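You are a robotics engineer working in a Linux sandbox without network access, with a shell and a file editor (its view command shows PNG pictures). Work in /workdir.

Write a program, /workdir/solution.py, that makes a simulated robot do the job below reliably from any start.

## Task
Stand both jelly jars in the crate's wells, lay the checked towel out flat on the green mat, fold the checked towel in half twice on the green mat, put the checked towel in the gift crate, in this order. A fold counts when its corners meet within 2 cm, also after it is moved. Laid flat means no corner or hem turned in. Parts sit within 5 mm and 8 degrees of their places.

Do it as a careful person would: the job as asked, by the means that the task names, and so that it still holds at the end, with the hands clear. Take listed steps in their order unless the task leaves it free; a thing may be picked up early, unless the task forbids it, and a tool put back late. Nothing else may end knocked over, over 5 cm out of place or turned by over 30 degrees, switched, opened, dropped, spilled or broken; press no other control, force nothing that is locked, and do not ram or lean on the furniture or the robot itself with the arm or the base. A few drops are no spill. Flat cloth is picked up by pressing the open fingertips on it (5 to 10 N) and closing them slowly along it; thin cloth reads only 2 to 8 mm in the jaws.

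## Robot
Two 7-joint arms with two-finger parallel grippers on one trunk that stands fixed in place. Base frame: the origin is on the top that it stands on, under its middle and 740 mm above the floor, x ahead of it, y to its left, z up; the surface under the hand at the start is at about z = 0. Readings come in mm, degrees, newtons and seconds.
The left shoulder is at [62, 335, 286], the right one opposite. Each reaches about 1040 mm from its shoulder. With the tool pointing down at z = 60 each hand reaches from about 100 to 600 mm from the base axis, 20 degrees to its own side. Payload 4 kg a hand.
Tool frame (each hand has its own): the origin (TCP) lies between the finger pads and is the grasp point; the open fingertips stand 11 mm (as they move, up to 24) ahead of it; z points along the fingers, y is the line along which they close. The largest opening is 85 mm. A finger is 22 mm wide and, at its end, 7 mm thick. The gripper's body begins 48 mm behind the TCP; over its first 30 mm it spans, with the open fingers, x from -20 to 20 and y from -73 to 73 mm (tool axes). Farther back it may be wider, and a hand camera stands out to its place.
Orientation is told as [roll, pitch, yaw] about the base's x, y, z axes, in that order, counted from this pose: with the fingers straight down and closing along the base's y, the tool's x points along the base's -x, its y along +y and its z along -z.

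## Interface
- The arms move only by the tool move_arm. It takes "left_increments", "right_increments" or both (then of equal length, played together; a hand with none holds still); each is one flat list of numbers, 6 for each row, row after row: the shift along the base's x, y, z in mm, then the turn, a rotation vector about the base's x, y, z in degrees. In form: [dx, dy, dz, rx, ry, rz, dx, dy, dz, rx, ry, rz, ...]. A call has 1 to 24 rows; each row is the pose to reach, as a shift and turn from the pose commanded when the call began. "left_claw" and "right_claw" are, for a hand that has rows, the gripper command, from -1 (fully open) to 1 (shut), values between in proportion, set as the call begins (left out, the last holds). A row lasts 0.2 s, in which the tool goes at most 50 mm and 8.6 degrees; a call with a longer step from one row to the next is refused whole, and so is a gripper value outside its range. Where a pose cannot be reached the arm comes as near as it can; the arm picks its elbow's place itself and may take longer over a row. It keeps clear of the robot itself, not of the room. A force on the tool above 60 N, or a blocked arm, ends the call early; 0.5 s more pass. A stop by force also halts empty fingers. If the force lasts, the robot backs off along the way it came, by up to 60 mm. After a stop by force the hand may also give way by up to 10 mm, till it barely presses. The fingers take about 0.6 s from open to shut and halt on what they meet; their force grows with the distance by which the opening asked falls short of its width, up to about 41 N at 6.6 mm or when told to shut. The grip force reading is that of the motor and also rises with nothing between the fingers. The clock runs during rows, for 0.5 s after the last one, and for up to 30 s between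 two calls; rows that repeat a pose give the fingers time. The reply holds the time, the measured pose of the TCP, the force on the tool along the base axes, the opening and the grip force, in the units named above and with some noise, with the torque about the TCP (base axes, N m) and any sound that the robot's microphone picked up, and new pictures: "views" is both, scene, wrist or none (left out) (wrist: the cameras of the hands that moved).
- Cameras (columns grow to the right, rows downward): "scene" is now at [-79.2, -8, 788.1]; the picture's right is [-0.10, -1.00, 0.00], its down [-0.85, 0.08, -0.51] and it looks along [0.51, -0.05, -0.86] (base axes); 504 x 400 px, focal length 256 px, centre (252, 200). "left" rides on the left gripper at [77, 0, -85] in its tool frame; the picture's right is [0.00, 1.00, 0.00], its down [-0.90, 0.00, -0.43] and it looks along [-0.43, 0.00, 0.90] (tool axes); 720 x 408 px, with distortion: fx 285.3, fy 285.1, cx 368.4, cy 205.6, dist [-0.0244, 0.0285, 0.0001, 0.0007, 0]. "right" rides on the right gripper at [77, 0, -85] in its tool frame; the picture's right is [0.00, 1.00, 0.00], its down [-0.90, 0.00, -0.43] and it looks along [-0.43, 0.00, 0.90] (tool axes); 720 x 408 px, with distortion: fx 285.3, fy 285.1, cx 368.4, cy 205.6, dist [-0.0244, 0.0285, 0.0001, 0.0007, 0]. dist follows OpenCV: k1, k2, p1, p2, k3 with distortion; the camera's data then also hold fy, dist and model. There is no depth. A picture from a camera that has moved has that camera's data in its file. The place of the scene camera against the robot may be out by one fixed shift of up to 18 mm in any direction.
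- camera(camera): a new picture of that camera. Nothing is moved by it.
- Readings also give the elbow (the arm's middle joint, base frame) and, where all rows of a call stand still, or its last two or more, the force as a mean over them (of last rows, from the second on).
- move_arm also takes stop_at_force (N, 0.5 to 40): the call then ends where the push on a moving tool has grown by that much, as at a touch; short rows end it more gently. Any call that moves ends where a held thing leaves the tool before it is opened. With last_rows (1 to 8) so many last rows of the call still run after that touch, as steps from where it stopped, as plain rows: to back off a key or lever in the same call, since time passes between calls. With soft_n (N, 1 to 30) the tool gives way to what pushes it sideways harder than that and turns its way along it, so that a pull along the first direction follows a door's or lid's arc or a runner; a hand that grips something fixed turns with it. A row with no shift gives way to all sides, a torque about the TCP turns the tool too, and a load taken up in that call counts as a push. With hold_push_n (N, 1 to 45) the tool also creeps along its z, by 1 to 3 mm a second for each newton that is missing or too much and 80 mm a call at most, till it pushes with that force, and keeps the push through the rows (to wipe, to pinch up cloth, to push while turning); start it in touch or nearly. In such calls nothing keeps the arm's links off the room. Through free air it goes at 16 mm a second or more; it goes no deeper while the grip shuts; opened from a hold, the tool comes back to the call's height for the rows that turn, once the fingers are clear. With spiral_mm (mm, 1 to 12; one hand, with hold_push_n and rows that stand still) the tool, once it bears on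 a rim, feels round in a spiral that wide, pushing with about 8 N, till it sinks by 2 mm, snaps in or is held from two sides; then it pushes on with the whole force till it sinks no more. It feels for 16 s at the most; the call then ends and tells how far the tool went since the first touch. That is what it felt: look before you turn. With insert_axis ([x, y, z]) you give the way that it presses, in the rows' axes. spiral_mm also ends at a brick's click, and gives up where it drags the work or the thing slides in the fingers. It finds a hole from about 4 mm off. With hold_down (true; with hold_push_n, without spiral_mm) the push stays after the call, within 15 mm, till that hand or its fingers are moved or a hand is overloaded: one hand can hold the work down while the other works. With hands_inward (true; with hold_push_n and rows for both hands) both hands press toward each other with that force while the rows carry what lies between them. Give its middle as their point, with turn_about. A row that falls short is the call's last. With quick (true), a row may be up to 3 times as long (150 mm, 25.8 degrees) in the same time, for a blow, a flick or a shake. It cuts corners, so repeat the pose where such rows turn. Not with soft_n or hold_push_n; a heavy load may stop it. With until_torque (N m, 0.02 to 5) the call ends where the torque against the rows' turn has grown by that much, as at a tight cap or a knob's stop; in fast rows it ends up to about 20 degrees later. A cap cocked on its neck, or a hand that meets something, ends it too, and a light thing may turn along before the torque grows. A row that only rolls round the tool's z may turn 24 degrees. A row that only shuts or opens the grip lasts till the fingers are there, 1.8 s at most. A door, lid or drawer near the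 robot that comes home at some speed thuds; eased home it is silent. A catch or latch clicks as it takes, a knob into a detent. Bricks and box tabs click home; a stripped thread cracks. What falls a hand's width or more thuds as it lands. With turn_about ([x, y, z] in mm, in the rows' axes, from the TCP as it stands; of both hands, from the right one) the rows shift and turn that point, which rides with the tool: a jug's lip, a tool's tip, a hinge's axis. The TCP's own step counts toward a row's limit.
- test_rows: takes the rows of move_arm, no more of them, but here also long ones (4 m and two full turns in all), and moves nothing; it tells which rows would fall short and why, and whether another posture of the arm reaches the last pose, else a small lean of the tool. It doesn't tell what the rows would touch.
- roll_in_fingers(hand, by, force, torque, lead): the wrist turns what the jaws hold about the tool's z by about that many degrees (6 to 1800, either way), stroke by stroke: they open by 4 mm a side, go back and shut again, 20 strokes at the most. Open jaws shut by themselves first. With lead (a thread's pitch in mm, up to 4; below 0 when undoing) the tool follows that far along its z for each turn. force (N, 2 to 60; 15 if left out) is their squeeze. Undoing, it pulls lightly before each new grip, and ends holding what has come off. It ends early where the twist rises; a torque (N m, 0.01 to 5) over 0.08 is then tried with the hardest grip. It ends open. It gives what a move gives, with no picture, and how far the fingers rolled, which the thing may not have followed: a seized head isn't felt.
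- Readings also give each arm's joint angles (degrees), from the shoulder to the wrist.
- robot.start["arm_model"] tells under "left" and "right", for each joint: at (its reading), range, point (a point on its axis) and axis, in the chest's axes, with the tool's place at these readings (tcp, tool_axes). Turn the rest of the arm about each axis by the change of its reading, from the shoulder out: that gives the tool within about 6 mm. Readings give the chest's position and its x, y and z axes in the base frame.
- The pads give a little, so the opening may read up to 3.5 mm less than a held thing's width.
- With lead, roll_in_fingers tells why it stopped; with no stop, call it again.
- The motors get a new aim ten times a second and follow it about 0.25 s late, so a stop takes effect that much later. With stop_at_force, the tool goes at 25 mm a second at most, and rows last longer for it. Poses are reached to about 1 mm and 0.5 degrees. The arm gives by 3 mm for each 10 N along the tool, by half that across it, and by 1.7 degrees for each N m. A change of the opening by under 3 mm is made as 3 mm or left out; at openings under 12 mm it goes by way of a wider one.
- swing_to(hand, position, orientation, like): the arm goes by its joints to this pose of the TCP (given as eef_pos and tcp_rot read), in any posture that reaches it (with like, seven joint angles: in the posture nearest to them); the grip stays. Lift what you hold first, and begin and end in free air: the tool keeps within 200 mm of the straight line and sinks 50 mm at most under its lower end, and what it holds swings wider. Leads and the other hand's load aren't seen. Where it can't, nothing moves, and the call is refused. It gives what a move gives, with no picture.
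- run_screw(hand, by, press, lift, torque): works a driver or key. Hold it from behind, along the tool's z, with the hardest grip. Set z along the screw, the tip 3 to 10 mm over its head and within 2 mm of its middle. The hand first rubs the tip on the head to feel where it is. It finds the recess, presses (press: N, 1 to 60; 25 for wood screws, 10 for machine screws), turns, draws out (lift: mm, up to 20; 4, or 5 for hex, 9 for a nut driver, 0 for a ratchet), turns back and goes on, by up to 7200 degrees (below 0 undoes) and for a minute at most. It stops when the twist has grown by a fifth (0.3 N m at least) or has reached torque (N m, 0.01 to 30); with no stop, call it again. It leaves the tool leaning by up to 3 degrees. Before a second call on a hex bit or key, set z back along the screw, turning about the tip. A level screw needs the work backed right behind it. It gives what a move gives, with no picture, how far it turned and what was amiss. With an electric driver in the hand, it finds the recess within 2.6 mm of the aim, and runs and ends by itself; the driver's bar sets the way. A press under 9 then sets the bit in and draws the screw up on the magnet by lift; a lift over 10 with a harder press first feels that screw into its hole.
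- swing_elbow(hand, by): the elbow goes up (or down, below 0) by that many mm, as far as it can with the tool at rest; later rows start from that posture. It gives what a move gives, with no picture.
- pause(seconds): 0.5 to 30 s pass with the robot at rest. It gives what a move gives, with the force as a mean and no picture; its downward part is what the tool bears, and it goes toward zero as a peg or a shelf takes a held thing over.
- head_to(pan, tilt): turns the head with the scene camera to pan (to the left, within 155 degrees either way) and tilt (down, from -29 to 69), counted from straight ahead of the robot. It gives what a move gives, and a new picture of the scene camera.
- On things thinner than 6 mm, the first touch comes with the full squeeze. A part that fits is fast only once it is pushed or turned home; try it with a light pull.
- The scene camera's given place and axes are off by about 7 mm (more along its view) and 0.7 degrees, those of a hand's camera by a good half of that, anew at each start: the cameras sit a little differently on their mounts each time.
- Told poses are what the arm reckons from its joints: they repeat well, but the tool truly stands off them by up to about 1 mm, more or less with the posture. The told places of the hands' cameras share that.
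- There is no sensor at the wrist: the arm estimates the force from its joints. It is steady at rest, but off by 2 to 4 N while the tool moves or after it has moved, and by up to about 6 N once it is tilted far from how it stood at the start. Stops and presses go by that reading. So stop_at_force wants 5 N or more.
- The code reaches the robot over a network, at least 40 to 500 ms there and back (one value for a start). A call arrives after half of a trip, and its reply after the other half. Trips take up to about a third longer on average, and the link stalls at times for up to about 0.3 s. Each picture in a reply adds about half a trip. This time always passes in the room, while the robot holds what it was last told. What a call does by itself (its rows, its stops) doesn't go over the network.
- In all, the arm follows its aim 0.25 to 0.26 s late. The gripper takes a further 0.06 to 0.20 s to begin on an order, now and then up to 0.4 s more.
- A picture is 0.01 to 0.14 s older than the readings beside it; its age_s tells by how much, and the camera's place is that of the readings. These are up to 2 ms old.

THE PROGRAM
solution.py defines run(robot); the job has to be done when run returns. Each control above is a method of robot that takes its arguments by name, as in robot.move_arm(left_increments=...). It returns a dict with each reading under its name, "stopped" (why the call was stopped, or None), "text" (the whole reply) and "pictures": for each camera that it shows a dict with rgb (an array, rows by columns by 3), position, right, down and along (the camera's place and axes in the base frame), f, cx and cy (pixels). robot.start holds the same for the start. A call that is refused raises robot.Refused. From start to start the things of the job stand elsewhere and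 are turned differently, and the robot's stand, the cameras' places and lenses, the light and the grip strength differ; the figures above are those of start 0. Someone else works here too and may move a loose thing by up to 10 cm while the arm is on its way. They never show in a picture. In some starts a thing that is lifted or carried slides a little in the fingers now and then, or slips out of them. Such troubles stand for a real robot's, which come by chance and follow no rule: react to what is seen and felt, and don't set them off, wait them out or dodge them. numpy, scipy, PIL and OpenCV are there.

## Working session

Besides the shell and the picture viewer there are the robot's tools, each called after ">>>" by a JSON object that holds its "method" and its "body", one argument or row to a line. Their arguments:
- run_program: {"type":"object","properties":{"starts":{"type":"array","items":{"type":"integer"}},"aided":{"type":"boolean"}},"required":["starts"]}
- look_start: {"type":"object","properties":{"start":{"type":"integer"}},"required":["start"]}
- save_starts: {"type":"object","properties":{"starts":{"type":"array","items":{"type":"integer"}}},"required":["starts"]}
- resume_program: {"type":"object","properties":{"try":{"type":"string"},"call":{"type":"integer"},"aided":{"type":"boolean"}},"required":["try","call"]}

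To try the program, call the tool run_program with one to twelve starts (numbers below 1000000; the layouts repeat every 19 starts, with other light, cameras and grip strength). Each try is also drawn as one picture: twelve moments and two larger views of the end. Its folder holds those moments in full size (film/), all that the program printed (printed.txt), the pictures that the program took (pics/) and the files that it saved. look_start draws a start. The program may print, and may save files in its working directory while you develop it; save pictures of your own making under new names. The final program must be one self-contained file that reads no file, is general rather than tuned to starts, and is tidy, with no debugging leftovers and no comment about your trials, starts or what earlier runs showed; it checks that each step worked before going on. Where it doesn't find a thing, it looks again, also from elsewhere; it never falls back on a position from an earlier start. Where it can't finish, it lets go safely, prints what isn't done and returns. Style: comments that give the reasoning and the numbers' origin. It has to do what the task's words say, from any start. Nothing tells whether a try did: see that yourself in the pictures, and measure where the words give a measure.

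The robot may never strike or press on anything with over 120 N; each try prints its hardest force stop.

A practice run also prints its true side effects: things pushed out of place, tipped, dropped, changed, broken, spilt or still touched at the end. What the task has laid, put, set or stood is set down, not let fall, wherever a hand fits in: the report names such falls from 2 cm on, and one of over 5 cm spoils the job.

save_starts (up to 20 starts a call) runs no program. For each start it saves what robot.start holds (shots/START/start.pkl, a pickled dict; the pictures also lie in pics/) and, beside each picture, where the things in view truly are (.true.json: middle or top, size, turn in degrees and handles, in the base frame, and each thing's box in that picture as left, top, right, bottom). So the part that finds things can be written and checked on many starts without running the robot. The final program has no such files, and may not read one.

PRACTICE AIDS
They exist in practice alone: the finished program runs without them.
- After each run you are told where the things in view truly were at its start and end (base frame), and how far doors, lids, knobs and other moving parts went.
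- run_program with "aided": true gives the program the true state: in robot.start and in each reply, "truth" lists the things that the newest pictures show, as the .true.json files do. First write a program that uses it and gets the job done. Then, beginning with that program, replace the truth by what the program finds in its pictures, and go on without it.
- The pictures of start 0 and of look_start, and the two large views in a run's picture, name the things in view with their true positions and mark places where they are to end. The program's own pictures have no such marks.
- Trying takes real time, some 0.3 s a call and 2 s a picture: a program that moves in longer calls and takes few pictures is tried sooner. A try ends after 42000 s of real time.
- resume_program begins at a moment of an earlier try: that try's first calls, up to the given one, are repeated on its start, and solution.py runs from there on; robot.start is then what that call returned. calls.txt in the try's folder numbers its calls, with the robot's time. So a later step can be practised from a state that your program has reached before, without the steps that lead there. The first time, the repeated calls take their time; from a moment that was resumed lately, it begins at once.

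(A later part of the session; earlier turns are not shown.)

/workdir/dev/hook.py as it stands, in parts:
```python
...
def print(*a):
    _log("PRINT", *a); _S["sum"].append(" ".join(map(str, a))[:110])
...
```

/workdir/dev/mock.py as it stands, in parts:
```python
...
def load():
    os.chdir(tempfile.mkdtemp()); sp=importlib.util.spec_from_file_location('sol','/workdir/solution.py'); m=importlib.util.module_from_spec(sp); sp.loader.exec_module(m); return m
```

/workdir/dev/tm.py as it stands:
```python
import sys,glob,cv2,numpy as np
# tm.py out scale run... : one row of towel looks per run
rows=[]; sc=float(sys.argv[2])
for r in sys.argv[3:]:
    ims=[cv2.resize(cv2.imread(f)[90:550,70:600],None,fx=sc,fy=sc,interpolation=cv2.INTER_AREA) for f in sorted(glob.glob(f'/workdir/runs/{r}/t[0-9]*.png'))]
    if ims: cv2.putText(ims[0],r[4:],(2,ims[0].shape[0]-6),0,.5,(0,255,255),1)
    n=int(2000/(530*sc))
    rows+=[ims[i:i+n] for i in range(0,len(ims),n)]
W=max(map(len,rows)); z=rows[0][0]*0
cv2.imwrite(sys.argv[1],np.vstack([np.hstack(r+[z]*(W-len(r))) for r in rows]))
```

```bash
cd /workdir; ls runs/006_start5 | head -100; cat runs/006_start5/log.txt | cut -c1-330 | head -150
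```

```text
calls.txt
film
film.png
log.txt
p001_look_left.json
p001_look_left.png
p001_look_right.json
p001_look_right.png
p003_look_left.json
p003_look_left.png
p003_look_right.json
p003_look_right.png
p004_look_left.json
p004_look_left.png
p004_look_right.json
p004_look_right.png
p005_look_left.json
p005_look_left.png
p005_look_right.json
p005_look_right.png
p006_pick_left.json
p006_pick_left.png
p007_pick_left.json
p007_pick_left.png
p012_seat_left.json
p012_seat_left.png
p016_look_left.json
p016_look_left.png
p016_look_right.json
p016_look_right.png
p017_look_left.json
p017_look_left.png
p017_look_right.json
p017_look_right.png
p018_pick_left.json
p018_pick_left.png
p019_pick_left.json
p019_pick_left.png
p020_pick_left.json
p020_pick_left.png
p025_seat_left.json
p025_seat_left.png
p029_look_left.json
p029_look_left.png
p029_look_right.json
p029_look_right.png
p031_look_left.json
p031_look_left.png
p031_look_right.json
p031_look_right.png
p033_pinch_left.json
p033_pinch_left.png
p033_pinch_right.json
p033_pinch_right.png
p035_pinch_left.json
p035_pinch_left.png
p035_pinch_right.json
p035_pinch_right.png
p036_pinch_left.json
p036_pinch_left.png
p036_pinch_right.json
p036_pinch_right.png
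p040_lay_out_scene.json
p040_lay_out_scene.png
p042_smooth_out_left.json
p042_smooth_out_left.png
p042_smooth_out_right.json
p042_smooth_out_right.png
p043_smooth_out_left.json
p043_smooth_out_left.png
p043_smooth_out_right.json
p043_smooth_out_right.png
p044_smooth_out_left.json
p044_smooth_out_left.png
p044_smooth_out_right.json
p044_smooth_out_right.png
p046_look_left.json
p046_look_left.png
p046_look_right.json
p046_look_right.png
p048_pinch_left.json
p048_pinch_left.png
p048_pinch_right.json
p048_pinch_right.png
p050_pinch_left.json
p050_pinch_left.png
p050_pinch_right.json
p050_pinch_right.png
p051_pinch_left.json
p051_pinch_left.png
p051_pinch_right.json
p051_pinch_right.png
p055_lay_out_scene.json
p055_lay_out_scene.png
p057_smooth_out_left.json
p057_smooth_out_left.png
p057_smooth_out_right.json
p057_smooth_out_right.png
p058_smooth_out_left.json
p058_smooth_out_left.png
start 5 {'grip': (12, 12, 45, 36, None), 'fold grip': (12, 12, 45, 36, None), 'over': 0, 'spin': 0, 'release z': 7, 'release w': 24, 'second grip': (55, 26, 90, 40, None), 'second over': 0, 'stow grip': (60, 26, 90, 40, None), 'fold slack': 40, 'lays': 7}
1 survey.look t 2.0 {'left_claw': -1.0, 'right_claw': -1.0}  l:[420.7 270.  340.9  -0.2  21.9  -0.2] F[0.6, 0.0, -0.6] w85.2 r:[ 421.2 -270.5  341.2   -0.2   22.     0.1] F[-3.6, -0.2, 3.4] w85.2
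2 survey.look t 7.8 {'left_claw': -1.0, 'right_claw': -1.0}  l:[391.2 203.4 271.7 159.6  -4.8  -0. ] F[-0.9, 0.9, -0.2] w85.2 r:[ 398.9 -280.3  271.7 -159.1   -4.8    0.1] F[-2.7, 0.6, 0.0] w85.2
3 survey.look t 9.4 {'left_claw': -1.0, 'right_claw': -1.0}  l:[386.8 194.3 262.6 180.2  -8.3  -0.2] F[0.6, 0.6, -1.4] w85.2 r:[ 395.4 -281.1  262.2 -179.8   -7.9    0.2] F[-2.8, 0.8, 2.1] w85.2
NOTE survey [np.float64(145.0), np.float64(70.0)] [ 285.  -219.8    0.1] [302.8 185.6   0.1] {'left': array([2.3, 2.8, 5.6, 0.3, 0.2, 0.4]), 'right': array([-0.3, -0.5,  4.7, -0.1, -0.5,  0.5])}
4 take_stock.look t 13.4 {'left_claw': -1.0, 'right_claw': -1.0}  l:[400.1 246.8 298.1 180.1 -11.8   0.3] F[-0.6, -1.2, -1.3] w85.2 r:[ 420.2 -379.8  260.1  -90.2   -0.2   -0.1] F[-1.8, -0.2, -1.1] w85.2
5 search.look t 17.7 {'left_claw': -1.0, 'right_claw': -1.0}  l:[330.3 336.6 310.5  89.8  -0.3  10.1] F[-0.5, 0.3, -0.2] w85.2 r:[ 420.2 -379.9  260.   -89.9    0.2   -0.1] F[-1.0, -1.4, 0.0] w85.2
6 stand_both.pick t 22.0 {'left_claw': -1.0}  l:[404.8 373.4 159.9 186.3  -0.1   0.2] F[-0.3, 1.7, 1.2] w85.2
7 stand_both.pick t 23.4 {'left_claw': -1.0}  l:[401.6 375.5  85.5 186.8   0.3  -0.3] F[0.1, -0.4, 0.3] w85.2
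8 stand_both.pick t 26.1 {'stop_at_force': 12}  l:[405.5 372.2  41.1 186.3  -0.3   0.2] F[0.9, 0.2, 1.1] w85.2
9 stand_both.pick t 27.9 {'left_claw': 1.0}  l:[405.3 372.1  41.1 186.4  -0.3   0.3] F[1.2, -1.3, 0.9] w55.2
10 stand_both.seat t 28.9   l:[405.  371.8  95.1 186.4  -0.2   0.2] F[-0.8, 1.2, -3.5] w55.2
11 stand_both.seat t 31.5   l:[441.  119.9  95.8 179.9  -0.2   0.3] F[-0.1, 0.6, -2.8] w55.2
12 stand_both.seat t 33.2   l:[439.9 117.6  93.7 180.4  -0.2   0.3] F[-0.8, 1.0, -2.2] w55.2
NOTE seat 0 crate [308.8 184.3   0.1] held [-0.5 -1. ]
13 stand_both.seat t 35.1 {'stop_at_force': 8} STOP stopped in row 4 (left hand): the force on the tool changed  l:[444.1 117.9  77.9 179.9  -0.2   0.3] F[-2.7, -0.1, 0.5] w55.2
14 stand_both.seat t 40.1 {'hold_push_n': 8, 'spiral_mm': 8, 'insert_axis': [0, 0, -1]} STOP stopped in row 4 (left hand): it sank and bears again, or is l:[446.1 116.7  46.1 179.8  -1.9   0.5] F[-2.1, -0.5, -3.4] w55.2
PRINT Trying a jar again: stopped in row 4 (left hand): it sank and bears again, or is held from two sides; the commanded pose is now the measured one
15 stand_both t 42.0 {'left_claw': -1.0}  l:[446.1 116.6  46.  179.8  -1.9   0.5] F[-1.9, -0.3, -1.0] w85.2
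16 take_stock.look t 44.6 {'left_claw': -1.0, 'right_claw': -1.0}  l:[405.7 244.6 298.3 180.  -12.1  -0. ] F[0.6, 0.5, -0.7] w85.2 r:[ 420.2 -379.9  260.   -89.9    0.2   -0.1] F[-0.7, -1.6, 0.0] w85.2
17 search.look t 48.9 {'left_claw': -1.0, 'right_claw': -1.0}  l:[330.6 337.1 310.   90.    0.   10. ] F[0.5, 0.0, 0.2] w85.2 r:[ 420.3 -379.9  260.   -89.9   -0.3   -0.1] F[-1.4, -1.4, -0.1] w85.2
18 stand_both.pick t 53.6 {'left_claw': -1.0}  l:[273.2 433.9 160.2 205.    4.8   2. ] F[1.0, 0.0, -0.2] w85.2
19 stand_both.pick t 55.7 {'left_claw': -1.0}  l:[274.8 434.7 259.7 205.    4.3   2.4] F[-0.6, 0.3, -1.0] w85.2
20 stand_both.pick t 57.5 {'left_claw': -1.0}  l:[274.  432.7  86.4 204.9   4.7   2.1] F[-1.3, 1.2, -0.7] w85.2
21 stand_both.pick t 60.2 {'stop_at_force': 12}  l:[276.  432.4  40.7 204.4   4.6   2. ] F[-0.6, 0.6, 0.9] w85.2
22 stand_both.pick t 62.0 {'left_claw': 1.0}  l:[275.9 432.5  40.9 204.4   4.6   2. ] F[-0.5, 0.8, 0.2] w55.5
23 stand_both.seat t 63.0   l:[274.9 432.9  94.9 204.4   4.6   2. ] F[0.0, 0.5, -4.0] w55.5
24 stand_both.seat t 65.6   l:[440.4 253.   95.3 180.4   5.   -0.2] F[-1.2, 0.7, -2.0] w55.5
25 stand_both.seat t 67.4   l:[440.7 252.2  92.4 180.4   5.1  -0.2] F[-1.5, 0.3, -2.3] w55.5
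NOTE seat 1 crate [313.6 184.4   0.4] held [-0.8  0. ]
26 stand_both.seat t 69.2 {'stop_at_force': 8} STOP stopped in row 4 (left hand): the force on the tool changed  l:[446.4 253.5  79.9 180.9   5.    0.3] F[-1.6, -0.7, -0.7] w55.5
27 stand_both.seat t 74.9 {'hold_push_n': 8, 'spiral_mm': 8, 'insert_axis': [0, 0, -1]} STOP stopped in row 4 (left hand): it sank and bears again, or is l:[443.8 251.2  45.7 180.7   5.1  -0. ] F[0.1, -0.8, -0.6] w55.5
PRINT Trying a jar again: stopped in row 4 (left hand): it sank and bears again, or is held from two sides; the commanded pose is now the measured one
28 stand_both t 76.7 {'left_claw': -1.0}  l:[443.9 251.2  45.6 180.7   5.1  -0. ] F[0.3, -0.8, 1.2] w85.2
29 take_stock.look t 79.1 {'left_claw': -1.0, 'right_claw': -1.0}  l:[410.6 246.4 298.5 179.7 -12.4   0.2] F[-1.1, 0.6, -0.1] w85.2 r:[ 420.3 -379.9  260.   -89.9   -0.3   -0.1] F[-1.7, -1.2, -0.1] w85.2
30 test every row is in reach
31 look_at_towel.look t 83.9 {'right_claw': -1.0, 'left_claw': -1.0}  l:[419.8 199.3 260.1  90.2   0.2  -0.1] F[-0.2, 1.1, 0.2] w85.2 r:[ 419.4 -279.3  311.9 -180.   -25.8   -0.4] F[-2.5, -1.3, -3.8] w85.2
TOWEL 31 area 0.20 open 0.21 top 62.0 own [[662, -442, 20], [566, -426, 1], [465, -234, 9], [634, -407, 37]] d03 48 d12 217 d01 99 d23 243 dmax 287
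NOTE quad [[497.0, -436.0], [669.0, -416.0], [640.0, -269.0], [452.0, -238.0]] sides [172.8 150.5 190.5 202.9] lacking [63.8  1.1  4.   8.4] area 0.204
32 test every row is in reach
NOTE option 118 [ 667.9 -447.5] 0.0 [ 527.5 -264.5] 0.0 turn -55 way -1 drop 400.0 {'left': array([ 521.8, -294. ,    0. ,  169.1,  -21.6,    4.2]), 'right': array([ 654.1, -420.9,    0. , -152.6,   -0. ,   -0. ])} True
33 lay_out.pinch t 89.8 {'left_claw': 0.06, 'right_claw': 0.06}  l:[ 521.8 -293.2   69.5  169.3  -21.7    3.8] F[0.0, -2.2, -0.1] w40.0 r:[ 653.6 -420.6   69.6 -152.6   -0.     0.1] F[-1.4, 0.0, -0.3] w39.5
34 lay_out.pinch t 91.0 {'left_claw': 0.06, 'right_claw': 0.06}  l:[ 521.9 -294.7   10.9  168.9  -21.5    4.4] F[0.3, 0.6, -1.3] w40.0 r:[ 654.3 -420.7    6.9 -152.6   -0.    -0. ] F[-2.0, -0.9, 1.0] w39.5
35 lay_out.pinch t 92.8 {'hold_push_n': 7}  l:[ 524.3 -314.     6.5  169.2  -22.7    5.5] F[1.6, 2.4, 6.8] w40.5 r:[ 646.1 -403.4    2.4 -152.6   -0.1    0. ] F[-1.2, 0.2, 5.2] w40.5
36 lay_out.pinch t 94.9 {'hold_push_n': 7, 'left_claw': 1.0, 'right_claw': 1.0}  l:[ 524.5 -315.7    7.8  169.2  -23.1    7.1] F[2.1, 1.3, 8.3] w4.8 r:[ 646.5 -401.4    4.9 -152.3   -0.2   -0.5] F[-2.9, 1.0, 7.0] w2.5
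37 lay_out.pinch t 96.0   l:[ 521.9 -315.    19.8  169.2  -22.7    6.8] F[0.4, -0.3, -2.1] w4.5 r:[ 645.4 -402.8   22.9 -152.4   -0.1   -0.3] F[-3.8, 0.1, -2.4] w1.5
38 spread.lay_out t 99.4   l:[ 545.2 -105.9  415.6  114.4  -14.8   13.7] F[-0.5, -0.1, -2.1] w4.5 r:[ 544.3 -256.7  415.1 -207.1    0.1   -0. ] F[-3.5, 1.0, -2.1] w1.5
39 spread.lay_out t 105.0 {'stop_at_force': 7}  l:[546.7  12.5 415.8 114.5 -14.8  13.6] F[-1.6, -1.8, -0.9] w4.0 r:[ 544.  -375.4  415.  -207.1    0.1   -0.2] F[-1.3, 2.6, -0.6] w1.5
40 spread.lay_out t 107.0 {'stop_at_force': 7} STOP stopped in row 7 (left hand): the force on the tool changed  l:[544.6  28.3 415.7 114.  -14.4  14.2] F[-1.8, -5.4, 0.6] w4.5 r:[ 544.3 -393.8  414.8 -206.8    0.    -0.6] F[-2.4, 4.4, 0.4] w2.0
NOTE span 151.5982017007711 417.0795973216627 476.0
41 spread.lay_out t 111.4   l:[196.9  -5.5  12.8 114.5  -0.5   0.2] F[-3.0, -2.7, 12.9] w4.5 r:[ 192.7 -422.6   10.6 -208.    18.9   -9.3] F[-0.7, 4.2, 2.2] w2.0
42 lay_out.smooth_out t 112.8 {'hold_push_n': 5}  l:[196.4  -5.   14.3 114.5  -0.5   0.1] F[-1.8, -3.4, 6.1] w4.5 r:[ 192.2 -422.1    8.1 -207.9   18.9   -9.1] F[-1.1, 4.9, 1.7] w2.0
       open 0.43 top 80.0 own [[171, -413, 28], [377, -249, 3], [185, 49, 80], [321, -82, 3]] d03 364 d12 363 d01 264 d23 204 dmax 465
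43 lay_out.smooth_out t 114.4 {'hold_push_n': 5, 'left_claw': -0.08, 'right_claw': -0.08}  l:[214.3   6.4   9.6 114.5  -0.4  -0.5] F[-1.3, 0.6, -0.2] w46.0 r:[ 183.1 -441.1    6.2 -207.5   18.9   -8.7] F[-2.7, -0.2, 0.1] w46.0
       open 0.45 top 42.0 own [[112, -320, 3], [375, -247, 3], [223, 85, 41], [322, -79, 3]] d03 320 d12 367 d01 273 d23 195 dmax 422
44 lay_out.smooth_out t 115.5   l:[214.    6.9  60.  114.5  -0.5  -0.4] F[0.3, -0.5, -0.3] w46.0 r:[ 182.7 -440.6   60.9 -207.5   18.9   -8.5] F[-1.3, 1.0, 1.0] w46.0
       open 0.46 top 43.0 own [[112, -320, 3], [375, -247, 3], [230, 84, 42], [322, -79, 3]] d03 320 d12 363 d01 273 d23 191 dmax 423
45 test every row is in reach
46 look_at_towel.look t 118.9 {'right_claw': -1.0, 'left_claw': -1.0}  l:[420.2 200.  259.7  90.2   0.2   0.1] F[-1.3, 0.1, -1.3] w85.2 r:[ 358.4 -214.6  335.  -179.9    4.1   -0.4] F[-4.2, 0.1, 0.9] w85.2
TOWEL 46 area 0.45 open 0.46 top 42.0 own [[112, -320, 3], [375, -247, 3], [230, 84, 42], [322, -79, 3]] d03 320 d12 363 d01 273 d23 191 dmax 423
NOTE quad [[131.0, -337.0], [414.0, -320.0], [203.0, 64.0], [170.0, 69.0]] sides [282.8 437.4  33.8 408. ] lacking [ 1.  79.   9.5 11.5] area 0.452
47 test every row is in reach
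NOTE option 518 [ 377.5 -250.4] 1.0 [320.6 -79.2] 0.0 turn -24 way 1 drop 400.0 {'left': array([290.6, -80.3,   0. ,  92.3,  -0. ,   0. ]), 'right': array([ 361.3, -246.5,    0. , -103.6,   -0. ,   -0. ])} True
48 lay_out.pinch t 123.5 {'left_claw': 0.06, 'right_claw': 0.15}  l:[290.7 -80.2  70.   92.   -0.1  -0.4] F[-0.1, 0.5, -0.1] w39.5 r:[ 361.7 -247.3   70.  -103.6   -0.2    0.1] F[-3.8, -0.7, -0.4] w36.5
49 lay_out.pinch t 124.8 {'left_claw': 0.06, 'right_claw': 0.15}  l:[290.2 -80.2   6.9  92.5  -0.1   0.2] F[0.0, 0.5, -0.7] w39.5 r:[ 360.2 -245.8    7.1 -103.5    0.1   -0.2] F[-0.6, 1.3, 1.3] w36.5
50 lay_out.pinch t 126.6 {'hold_push_n': 7}  l:[273.1 -81.6   2.8  92.6  -0.5   0.4] F[2.9, 0.2, 4.2] w40.5 r:[ 343.9 -242.3    2.3 -103.6   -0.1   -0.3] F[0.1, -2.4, 1.8] w36.8
51 lay_out.pinch t 128.6 {'hold_push_n': 7, 'left_claw': 1.0, 'right_claw': 1.0}  l:[269.  -82.9   4.9  92.5   0.1   0.6] F[-1.4, -1.4, 6.8] w2.5 r:[ 341.7 -241.8    4.4 -103.5    0.3   -0.4] F[-5.2, 2.0, 8.3] w2.0
52 lay_out.pinch t 129.7   l:[269.5 -80.9  24.4  92.5  -0.1   0.3] F[-1.0, 1.8, -0.7] w2.5 r:[ 342.9 -242.6   26.7 -103.6    0.    -0.3] F[-2.2, 0.9, 0.2] w2.0
53 spread.lay_out t 133.5   l:[135.4 -93.3 414.6  68.2  -0.2  -0.1] F[0.3, 1.3, -1.0] w2.5 r:[ 135.9 -270.7  414.7 -128.    -0.    -0. ] F[0.1, 0.7, -1.6] w2.0
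54 spread.lay_out t 138.9 {'stop_at_force': 7}  l:[134.9  26.3 415.1  68.1  -0.2  -0. ] F[-0.2, -3.0, -0.9] w2.5 r:[ 136.3 -389.6  414.8 -128.    -0.1   -0.1] F[-3.5, 3.6, -1.0] w2.0
55 spread.lay_out t 140.7 {'stop_at_force': 7}  l:[134.7  54.5 415.   68.   -0.1   0.2] F[0.1, -4.8, -1.0] w2.5 r:[ 135.4 -418.9  414.6 -127.9   -0.    -0. ] F[-2.1, 5.6, -0.8] w2.0
NOTE span 177.51522910591075 468.43328468146643 476.0
56 spread.lay_out t 145.0   l:[419.3  -5.3   8.5  68.    0.1  -0.2] F[-0.2, -2.3, 0.8] w2.5 r:[ 422.8 -472.9    8.  -127.8   -0.2    0.3] F[-2.2, 2.5, 4.7] w2.0
57 lay_out.smooth_out t 146.4 {'hold_push_n': 5}  l:[419.7  -5.5   6.2  67.9   0.1   0.1] F[-0.4, -2.5, 3.6] w2.5 r:[ 422.5 -473.     8.1 -127.8   -0.2    0.3] F[-2.1, 2.7, 4.7] w2.0
       open 0.5 top 42.0 own [[245, -311, 3], [424, -471, 7], [242, -120, 5], [432, -10, 3]] d03 354 d12 395 d01 240 d23 220 dmax 461
58 lay_out.smooth_out t 148.1 {'hold_push_n': 5, 'left_claw': -0.08, 'right_claw': 0.01}  l:[438.4 -10.8   2.1  67.9   0.2  -0.1] F[-0.7, -1.1, 1.8] w46.5 r:[ 434.8 -484.     5.7 -128.2    0.2    0.1] F[-2.4, 2.2, 1.4] w42.0
       open 0.52 top 42.0 own [[246, -310, 3], [428, -472, 3], [235, -121, 4], [453, -4, 3]] d03 369 d12 401 d01 244 d23 247 dmax 469
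59 lay_out.smooth_out t 149.4   l:[438.8 -10.3  59.8  67.9   0.1  -0.2] F[0.0, 1.1, -0.7] w46.5 r:[ 435.4 -485.    60.3 -128.2    0.1    0.3] F[-0.8, -0.4, -0.8] w42.0
       open 0.52 top 42.0 own [[253, -307, 3], [453, -400, 17], [234, -115, 4], [464, 9, 3]] d03 380 d12 360 d01 221 d23 261 dmax 409
60 test every row is in reach
61 look_at_towel.look t 154.8 {'right_claw': -1.0, 'left_claw': -1.0}  l:[419.4 199.7 260.1  89.9  -0.1   0.1] F[-0.3, -1.3, -0.5] w85.2 r:[ 452.6 -214.6  314.9   -0.    25.9    0.3] F[-2.0, -0.5, 1.1] w85.2
TOWEL 61 area 0.50 open 0.52 top 42.0 own [[253, -307, 3], [453, -400, 17], [234, -115, 4], [464, 9, 3]] d03 380 d12 360 d01 221 d23 261 dmax 409
NOTE quad [[264.0, -409.0], [459.0, -415.0], [436.0, 62.0], [234.0, -75.0]] sides [194.9 477.7 243.9 335.1] lacking [82.  10.7 20.6 26.2] area 0.503
62 test every row is in reach
NOTE option 615 [ 247.6 -309.8] 1.0 [462.6  10.8] 0.0 turn 26 way -1 drop 297.0 {'left': array([436.1,  -3.3,   0. , 118. ,  -0. ,   0. ]), 'right': array([ 264.8, -304.5,    0. ,  -72.9,    8.6,  -27.7])} True
63 lay_out.pinch t 160.1 {'left_claw': 0.06, 'right_claw': 0.15}  l:[435.8  -2.9  69.4 118.5   0.1  -0.3] F[0.0, -1.3, -0.6] w40.0 r:[ 264.5 -303.9   69.2  -72.5    8.5  -27.9] F[-3.1, -0.7, 2.4] w36.5
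64 lay_out.pinch t 161.2 {'left_claw': 0.06, 'right_claw': 0.15}  l:[436.9  -3.1   7.2 118.    0.2   0.1] F[-0.2, -1.1, 0.3] w40.0 r:[ 264.6 -304.4   11.9  -73.     8.5  -27.8] F[-0.6, -0.6, 1.3] w36.5
65 lay_out.pinch t 163.1 {'hold_push_n': 7}  l:[421.7 -12.4   2.7 117.9  -0.2   0.1] F[2.3, 2.9, 5.7] w40.0 r:[ 280.5 -297.2    7.6  -73.     8.5  -27.7] F[-1.7, -2.6, 3.2] w36.5
66 lay_out.pinch t 168.4 {'hold_push_n': 7, 'left_claw': 1.0, 'right_claw': 1.0}  l:[421.7 -12.3   9.1 118.1  -0.4   0.5] F[1.3, 2.4, 7.0] w2.8 r:[ 282.1 -297.1    8.4  -73.1    8.2  -27.6] F[-1.8, -3.5, 7.5] w1.5
67 lay_out.pinch t 169.6   l:[418.7 -12.6  24.3 117.9  -0.    0.4] F[-0.2, -0.6, -0.7] w2.8 r:[ 281.  -296.3   26.1  -72.9    8.4  -27.7] F[-1.0, -0.2, 0.3] w1.5
68 spread.lay_out t 172.4   l:[546.1 -53.7 312.  143.4  -2.3   2.1] F[-0.1, 1.3, -0.8] w2.8 r:[ 544.4 -368.2  311.   -47.6    0.3   -0.1] F[-3.5, 0.1, 1.1] w1.5
69 spread.lay_out t 174.7 {'stop_at_force': 7} STOP stopped in row 9 (left hand): the force on the tool changed  l:[545.2 -25.9 312.6 142.9  -2.5   2.3] F[-1.3, -2.4, -0.8] w2.8 r:[ 544.1 -395.9  312.1  -47.     0.    -0.6] F[-1.3, 4.3, 0.4] w1.5
NOTE span 315.353264529791 365.0266021653924 476.0
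70 spread.lay_out t 178.6   l:[187.  -28.1   9.9 144.1   0.2  -0.2] F[-2.4, -1.1, 9.7] w2.8 r:[ 187.1 -395.6   11.9  -47.7   17.9  -18.4] F[-0.8, 1.4, 2.3] w1.5
71 lay_out.smooth_out t 180.0 {'hold_push_n': 5}  l:[187.7 -28.2  10.1 144.1   0.2  -0.1] F[-2.0, -2.3, 4.4] w2.8 r:[ 187.4 -395.    10.1  -47.6   17.8  -18.4] F[-0.5, 1.5, 4.1] w1.5
       open 0.38 top 45.0 own [[189, -396, 19], [375, -319, 11], [338, -133, 9], [192, -19, 3]] d03 377 d12 190 d01 201 d23 185 dmax 377
72 lay_out.smooth_out t 181.6 {'hold_push_n': 5, 'left_claw': -0.08, 'right_claw': 0.01}  l:[200.2 -11.1   6.7 144.1   0.2  -0.3] F[-0.1, -1.5, 1.2] w46.8 r:[ 174.2 -407.3    8.3  -47.6   17.8  -18.4] F[-0.6, 0.8, 2.1] w41.5
       open 0.38 top 44.0 own [[177, -412, 4], [375, -320, 12], [338, -134, 3], [205, -8, 3]] d03 405 d12 190 d01 218 d23 183 dmax 405
73 lay_out.smooth_out t 182.7   l:[200.4 -11.9  61.1 144.1   0.1  -0.1] F[0.1, -0.2, -0.5] w46.5 r:[ 174.1 -406.5   60.2  -47.5   17.8  -18.2] F[-1.8, -2.2, 1.4] w41.5
       open 0.38 top 44.0 own [[175, -408, 4], [374, -320, 12], [338, -134, 3], [201, -10, 3]] d03 399 d12 190 d01 218 d23 185 dmax 399
74 test every row is in reach
75 look_at_towel.look t 186.2 {'right_claw': -1.0, 'left_claw': -1.0}  l:[420.4 200.5 259.3  90.1  -0.1  -0.1] F[-0.3, -0.2, 0.7] w85.2 r:[ 451.8 -215.2  314.2   -0.5   26.4   -0.1] F[-2.1, 0.0, 0.4] w85.2
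TOWEL 75 area 0.39 open 0.38 top 44.0 own [[175, -408, 4], [374, -320, 12], [338, -134, 3], [201, -10, 3]] d03 399 d12 190 d01 218 d23 185 dmax 399
NOTE quad [[183.0, -424.0], [374.0, -347.0], [360.0, -65.0], [148.0, 7.0]] sides [205.8 282.6 223.1 432.1] lacking [12.4  5.4 63.1 11.1] area 0.387
76 test every row is in reach
NOTE option 569 [ 339.3 -133. ] 1.0 [ 174.4 -407.3] 0.0 turn 21 way 1 drop 400.0 {'left': array([ 321.6, -132.6,    0. ,   88.6,    0. ,    0. ]), 'right': array([ 197. , -387.6,    0. ,  -48.9,   17.1,  -19.6])} True
77 lay_out.pinch t 190.5 {'left_claw': 0.15, 'right_claw': 0.06}  l:[ 321.3 -132.8   69.7   88.7   -0.    -0.1] F[-0.7, -0.4, -0.1] w35.5 r:[ 197.  -387.4   70.   -48.6   16.9  -19.6] F[-2.2, 0.5, 3.1] w40.0
78 lay_out.pinch t 191.7 {'left_claw': 0.15, 'right_claw': 0.06}  l:[ 322.1 -132.8    7.3   88.7   -0.    -0. ] F[0.2, -0.9, 1.6] w35.5 r:[ 196.8 -387.6   11.8  -49.2   16.9  -19.6] F[-0.3, -0.3, 3.7] w40.0
79 lay_out.pinch t 193.5 {'hold_push_n': 7}  l:[ 306.7 -132.8    2.3   88.3   -0.3    0.2] F[3.8, 0.0, 5.9] w36.5 r:[ 211.8 -373.5    8.5  -49.2   16.9  -19.4] F[-1.5, -0.2, 3.1] w40.0
80 lay_out.pinch t 199.8 {'hold_push_n': 7, 'left_claw': 1.0, 'right_claw': 1.0}  l:[ 302.  -132.9    4.4   88.1    0.1    0.3] F[-3.3, -0.4, 6.9] w5.5 r:[ 211.2 -373.1    8.9  -49.2   16.9  -19.5] F[-1.7, -0.4, 8.8] w2.5
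81 lay_out.pinch t 201.5   l:[ 304.3 -131.9   24.8   88.2    0.     0.1] F[-0.3, 0.9, -0.9] w1.5 r:[ 211.1 -372.9   27.2  -49.2   16.8  -19.5] F[-2.6, -0.7, 1.2] w2.0
82 spread.lay_out t 204.8   l:[135.1 -53.2 415.6 108.9  -0.1   0.2] F[0.9, 0.4, 0.2] w1.5 r:[ 133.7 -311.5  414.8  -28.1    0.4    0. ] F[-1.9, -0.9, 0.0] w2.5
83 spread.lay_out t 209.8 {'stop_at_force': 7}  l:[135.7  55.1 414.8 109.4  -0.1  -0. ] F[-1.2, -3.2, 0.5] w1.5 r:[ 133.7 -419.8  414.4  -28.2    0.2   -0.2] F[-0.8, 1.9, -1.6] w2.5
NOTE span 258.4082182871575 469.9253654210141 476.0
84 spread.lay_out t 214.8   l:[429.5  -5.   10.5 109.5  -0.3   0.1] F[0.8, -1.9, 4.6] w1.5 r:[ 430.3 -474.6    9.2  -28.2   -0.2    0.2] F[-1.6, 1.0, 7.2] w2.5
85 lay_out.smooth_out t 216.2 {'hold_push_n': 5}  l:[429.7  -5.   10.3 109.5  -0.2   0. ] F[-0.1, -1.9, 5.3] w1.5 r:[ 429.9 -474.5    9.3  -28.2   -0.2    0.2] F[-0.6, 0.5, 5.3] w2.5
       open 0.47 top 36.0 own [[431, -517, 3], [305, -345, 11], [431, -8, 15], [236, -137, 3]] d03 427 d12 360 d01 213 d23 234 dmax 509
86 lay_out.smooth_out t 217.7 {'hold_push_n': 5, 'left_claw': 0.01, 'right_claw': -0.08}  l:[444.8   2.7   5.4 109.1   0.    0.2] F[-0.5, 0.6, 0.0] w41.5 r:[ 419.1 -492.3    8.2  -28.2    0.1    0.3] F[-0.8, -0.2, 0.6] w46.0
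       open 0.47 top 26.0 own [[413, -520, 1], [305, -345, 11], [436, -28, 3], [236, -137, 3]] d03 422 d12 343 d01 206 d23 228 dmax 493
87 lay_out.smooth_out t 219.1   l:[445.4   2.1  60.8 109.1  -0.1   0.2] F[0.6, -0.7, 0.6] w41.5 r:[ 418.8 -492.1   60.1  -28.2    0.1    0.3] F[-1.8, -0.5, -2.0] w46.0
       open 0.48 top 26.0 own [[413, -520, 1], [305, -345, 11], [436, -27, 3], [236, -137, 3]] d03 422 d12 344 d01 206 d23 228 dmax 494
88 test every row is in reach
89 look_at_towel.look t 222.4 {'right_claw': -1.0, 'left_claw': -1.0}  l:[419.1 200.1 259.6  89.9  -0.1  -0.2] F[-0.6, -1.4, -0.2] w84.8 r:[ 452.7 -215.   314.2   -0.1   26.1   -0.1] F[-1.6, 1.7, 2.1] w85.2
TOWEL 89 area 0.47 open 0.48 top 26.0 own [[413, -520, 1], [305, -345, 11], [436, -27, 3], [236, -137, 3]] d03 422 d12 344 d01 206 d23 228 dmax 494
NOTE quad [[414.0, -541.0], [441.0, -532.0], [444.0, -16.0], [182.0, -23.0]] sides [ 28.8 515.7 262.2 568.2] lacking [  2.4   1.2  10.1 124.5] area 0.472
90 test every row is in reach
NOTE option 684 [ 231.1 -136.1] 1.0 [ 403.1 -535. ] 0.0 turn -26 way -1 drop 297.0 {'left': array([ 247.8, -141.8,    0. ,   71.1,    0. ,    0. ]), 'right': array([ 419.8, -510.1,    0. ,  -33.9,    0. ,   -0. ])} True
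91 lay_out.pinch t 226.6 {'left_claw': 0.15, 'right_claw': 0.06}  l:[ 248.7 -141.9   69.7   71.4   -0.    -0.1] F[-0.9, 0.0, 1.0] w36.0 r:[ 420.2 -509.9   69.5  -33.7    0.1    0.1] F[-3.7, -0.5, 1.2] w40.5
92 lay_out.pinch t 227.8 {'left_claw': 0.15, 'right_claw': 0.06}  l:[ 247.7 -141.2    6.5   70.9   -0.    -0. ] F[-0.3, 1.2, 0.1] w36.0 r:[ 418.8 -509.3    7.1  -33.7    0.1    0.2] F[-4.0, -0.3, 1.5] w40.5
93 lay_out.pinch t 229.7 {'hold_push_n': 7}  l:[ 261.6 -147.4    1.8   70.8    0.4   -0. ] F[-6.6, 2.6, 6.4] w37.2 r:[ 430.5 -494.     2.1  -34.2    0.     0.2] F[-3.4, -0.1, 5.0] w41.2
94 lay_out.pinch t 236.0 {'hold_push_n': 7, 'left_claw': 1.0, 'right_claw': 1.0}  l:[ 266.5 -148.9    4.3   71.2    0.     0.3] F[1.4, 0.1, 7.3] w2.0 r:[ 432.2 -491.6    5.5  -34.1   -0.2    0. ] F[-2.0, 0.3, 7.0] w1.5
95 lay_out.pinch t 237.2   l:[ 263.9 -147.3   24.1   71.2    0.3   -0. ] F[0.3, 0.0, -1.6] w2.0 r:[ 430.3 -492.9   25.6  -34.2   -0.     0.1] F[-2.2, -0.3, -1.4] w1.5
96 spread.lay_out t 240.2   l:[544.3 -19.4 311.1  45.4   0.1   0.3] F[-1.3, 0.6, 0.9] w2.0 r:[ 545.7 -403.5  311.4  -59.3    0.1   -0.2] F[-3.3, 0.3, -1.3] w1.5
97 spread.lay_out t 242.1 {'stop_at_force': 7} STOP stopped in row 7 (right hand): the force on the tool changed l:[543.6  -2.6 311.5  45.5  -0.1   0.5] F[-0.8, -3.0, -0.7] w2.0 r:[ 546.  -420.8  311.6  -59.4   -0.1   -0.3] F[-2.8, 4.4, -1.1] w1.5
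NOTE span 383.5502736671886 413.19846638946444 476.0
98 spread.lay_out t 246.0   l:[194.8  -3.6   7.1  45.5  -0.1  -0.3] F[-1.7, -1.7, -0.1] w2.0 r:[ 193.7 -419.5   11.5  -59.8   11.7  -19.3] F[-1.3, 2.3, 2.3] w1.5
99 lay_out.smooth_out t 247.4 {'hold_push_n': 5}  l:[195.1  -3.5   4.6  45.5  -0.1  -0.1] F[-1.6, -2.1, 3.9] w2.0 r:[ 192.9 -418.3    7.2  -59.7   11.6  -19.4] F[-0.3, -0.2, 4.7] w1.5
       open 0.95 top 25.0 own [[196, -424, 19], [456, -417, 3], [461, 10, 13], [196, -3, 4]] d03 421 d12 427 d01 261 d23 265 dmax 509
100 lay_out.smooth_out t 249.0 {'hold_push_n': 5, 'left_claw': 0.01, 'right_claw': -0.08}  l:[181.9   9.7   2.5  45.5  -0.2  -0.1] F[1.0, -0.6, 2.6] w42.0 r:[ 175.5 -428.3    5.1  -59.7   11.6  -19.7] F[0.6, 0.6, 1.9] w46.5
       open 0.98 top 15.0 own [[174, -423, 5], [456, -417, 3], [461, 10, 13], [185, 4, 3]] d03 427 d12 427 d01 282 d23 276 dmax 520
101 lay_out.smooth_out t 250.3   l:[181.9   9.4  59.   45.5  -0.1  -0.4] F[-1.1, 1.4, -2.0] w42.0 r:[ 176.2 -428.2   60.6  -59.6   11.6  -19.6] F[-0.4, 1.8, 0.2] w46.5
       open 0.98 top 15.0 own [[174, -423, 5], [456, -417, 3], [461, 10, 13], [183, 3, 3]] d03 426 d12 427 d01 282 d23 278 dmax 520
102 test every row is in reach
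103 look_at_towel.look t 254.2 {'right_claw': -1.0, 'left_claw': -1.0}  l:[420.  200.4 260.   90.2   0.2  -0.1] F[0.0, -0.5, -0.5] w85.2 r:[ 452.4 -214.5  314.5   -0.2   25.8   -0.3] F[-2.4, -0.4, 2.7] w85.2
TOWEL 103 area 0.97 open 0.98 top 15.0 own [[174, -423, 5], [456, -417, 3], [461, 10, 13], [183, 3, 3]] d03 426 d12 427 d01 282 d23 278 dmax 520
NOTE quad [[165.0, -423.0], [460.0, -418.0], [467.0, 13.0], [176.0, 13.0]] sides [294.6 431.2 291.3 435.6] lacking [6.4 4.1 6.7 7.8] area 0.973
104 test every row is in reach
NOTE option 1314 [ 457.1 -422.6] 1.0 [462.9  14.8] 1.0 turn 1 way 1 drop 297.0 {'left': array([451.3,   2.4,   0. , 137.1,  -0. ,   0. ]), 'right': array([ 445.7, -409.7,    0. , -138.5,   -0. ,   -0. ])} True
105 lay_out.pinch t 261.1 {'left_claw': 0.15, 'right_claw': 0.15}  l:[451.5   2.7  69.9 137.1  -0.2   0.1] F[-0.8, -0.6, -1.2] w35.5 r:[ 445.2 -409.2   69.3 -138.6    0.1   -0.4] F[-4.0, -0.6, -0.4] w35.5
106 lay_out.pinch t 262.2 {'left_claw': 0.15, 'right_claw': 0.15}  l:[451.8   2.1   7.1 137.1   0.1  -0.1] F[-0.1, -0.1, -0.2] w35.5 r:[ 445.9 -409.6    8.  -138.1    0.3   -0. ] F[-1.8, -0.6, -0.1] w35.5
```

```bash
cd /workdir; for r in runs/006_*; do echo $r $(grep -c . $r/log.txt) $(ls $r/t[0-9]*.png 2>/dev/null | wc -l); grep TOWEL $r/log.txt | cut -c1-200; done
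```

```text
runs/006_start0 150 3
TOWEL 41 area 0.19 open 0.19 top 73.0 own [[684, -408, 25], [593, -399, 1], [488, -209, 1], [617, -369, 46]] d03 80 d12 217 d01 95 d23 210 dmax 280
TOWEL 56 area 0.33 open 0.34 top 40.0 own [[237, -377, 9], [154, -321, 3], [194, -34, 10], [185, -308, 38]] d03 91 d12 290 d01 100 d23 276 dmax 346
TOWEL 70 area 0.33 open 0.34 top 43.0 own [[221, -446, 3], [219, -356, 3], [166, 9, 5], [138, -267, 3]] d03 197 d12 369 d01 90 d23 277 dmax 458
runs/006_start1 40 0
runs/006_start10 40 0
runs/006_start11 42 0
runs/006_start14 99 0
runs/006_start15 73 0
runs/006_start3 54 0
runs/006_start4 57 0
runs/006_start5 186 7
TOWEL 31 area 0.20 open 0.21 top 62.0 own [[662, -442, 20], [566, -426, 1], [465, -234, 9], [634, -407, 37]] d03 48 d12 217 d01 99 d23 243 dmax 287
TOWEL 46 area 0.45 open 0.46 top 42.0 own [[112, -320, 3], [375, -247, 3], [230, 84, 42], [322, -79, 3]] d03 320 d12 363 d01 273 d23 191 dmax 423
TOWEL 61 area 0.50 open 0.52 top 42.0 own [[253, -307, 3], [453, -400, 17], [234, -115, 4], [464, 9, 3]] d03 380 d12 360 d01 221 d23 261 dmax 409
TOWEL 75 area 0.39 open 0.38 top 44.0 own [[175, -408, 4], [374, -320, 12], [338, -134, 3], [201, -10, 3]] d03 399 d12 190 d01 218 d23 185 dmax 399
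TOWEL 89 area 0.47 open 0.48 top 26.0 own [[413, -520, 1], [305, -345, 11], [436, -27, 3], [236, -137, 3]] d03 422 d12 344 d01 206 d23 228 dmax 494
TOWEL 103 area 0.97 open 0.98 top 15.0 own [[174, -423, 5], [456, -417, 3], [461, 10, 13], [183, 3, 3]] d03 426 d12 427 d01 282 d23 278 dmax 520
TOWEL 117 area 0.97 open 0.97 top 15.0 own [[166, -419, 9], [447, -418, 3], [460, 4, 10], [187, -1, 3]] d03 419 d12 422 d01 281 d23 273 dmax 515
runs/006_start6 59 0
runs/006_start7 37 0
runs/006_start9 64 0
```

```bash
cd /workdir; cat start0/pics/000_scene.json | head -50; ls start0/pics; python3 -c "
import json
j=json.load(open('runs/006_start5/p103_look_right.json'))
for t in j['truth']: print(t)
"
```

```text
{"position": [-79.2, -8.0, 788.1], "right": [-0.0985, -0.9951, 0.0], "down": [-0.8533, 0.0844, -0.5145], "along": [0.512, -0.0507, -0.8575], "f": 255.8, "cx": 252.0, "cy": 200.0, "age_s": 0.042}000_left.json
000_left.png
000_right.json
000_right.png
000_scene.json
000_scene.png
{'name': 'cactus jelly jar', 'centre': [445.0, 251.0, 46.0], 'size': [56.0, 56.0, 82.0], 'yaw': -126.0, 'tilt': 0, 'foot_top_z': [5.0, 87.0]}
{'name': 'cactus jelly jar', 'centre': [446.0, 116.0, 46.0], 'size': [56.0, 56.0, 82.0], 'yaw': 170.0, 'tilt': 0, 'foot_top_z': [5.0, 87.0]}
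{'name': 'checked towel', 'centre': [316.0, -205.0, 4.0], 'corners': [[456.0, -417.0, 3.0], [461.0, 10.0, 13.0], [183.0, 3.0, 3.0], [174.0, -423.0, 5.0]], 'top_z': 15.0, 'own_corners': [[174.0, -423.0, 5.0], [456.0, -417.0, 3.0], [461.0, 10.0, 13.0], [183.0, 3.0, 3.0]], 'lies_open': 0.98}
{'name': 'green mat', 'top': [285.0, -220.0, 2.0], 'size': [530.0, 380.0], 'yaw': 90.0}
{'name': 'gift crate', 'top': [272.0, 185.0, 5.0], 'size': [196.0, 267.0], 'yaw': 90.0}
{'name': 'gift crate', 'centre': [306.0, 185.0, 20.0], 'size': [208.0, 347.0, 40.0], 'yaw': 90.0, 'tilt': 0, 'foot_top_z': [0.0, 40.0]}
```

```bash
cd /workdir; python3 dev/tm.py view/a.png 0.75 006_start5; ls runs/005_start0 | head -30; ls runs/005_start0/t* 2>/dev/null | head
```

```text
calls.txt
film
film.png
log.txt
p002_u0over_left.json
p002_u0over_left.png
p002_u0over_right.json
p002_u0over_right.png
p005_u0shut_left.json
p005_u0shut_left.png
p005_u0shut_right.json
p005_u0shut_right.png
p006_lift_scene.json
p006_lift_scene.png
p007_stretch_scene.json
p007_stretch_scene.png
p008_shake_scene.json
p008_shake_scene.png
p009_lay_left.json
p009_lay_left.png
p009_lay_right.json
p009_lay_right.png
p009_lay_scene.json
p009_lay_scene.png
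p010_open_left.json
p010_open_left.png
p010_open_right.json
p010_open_right.png
p011_flat0_left.json
p011_flat0_left.png
```

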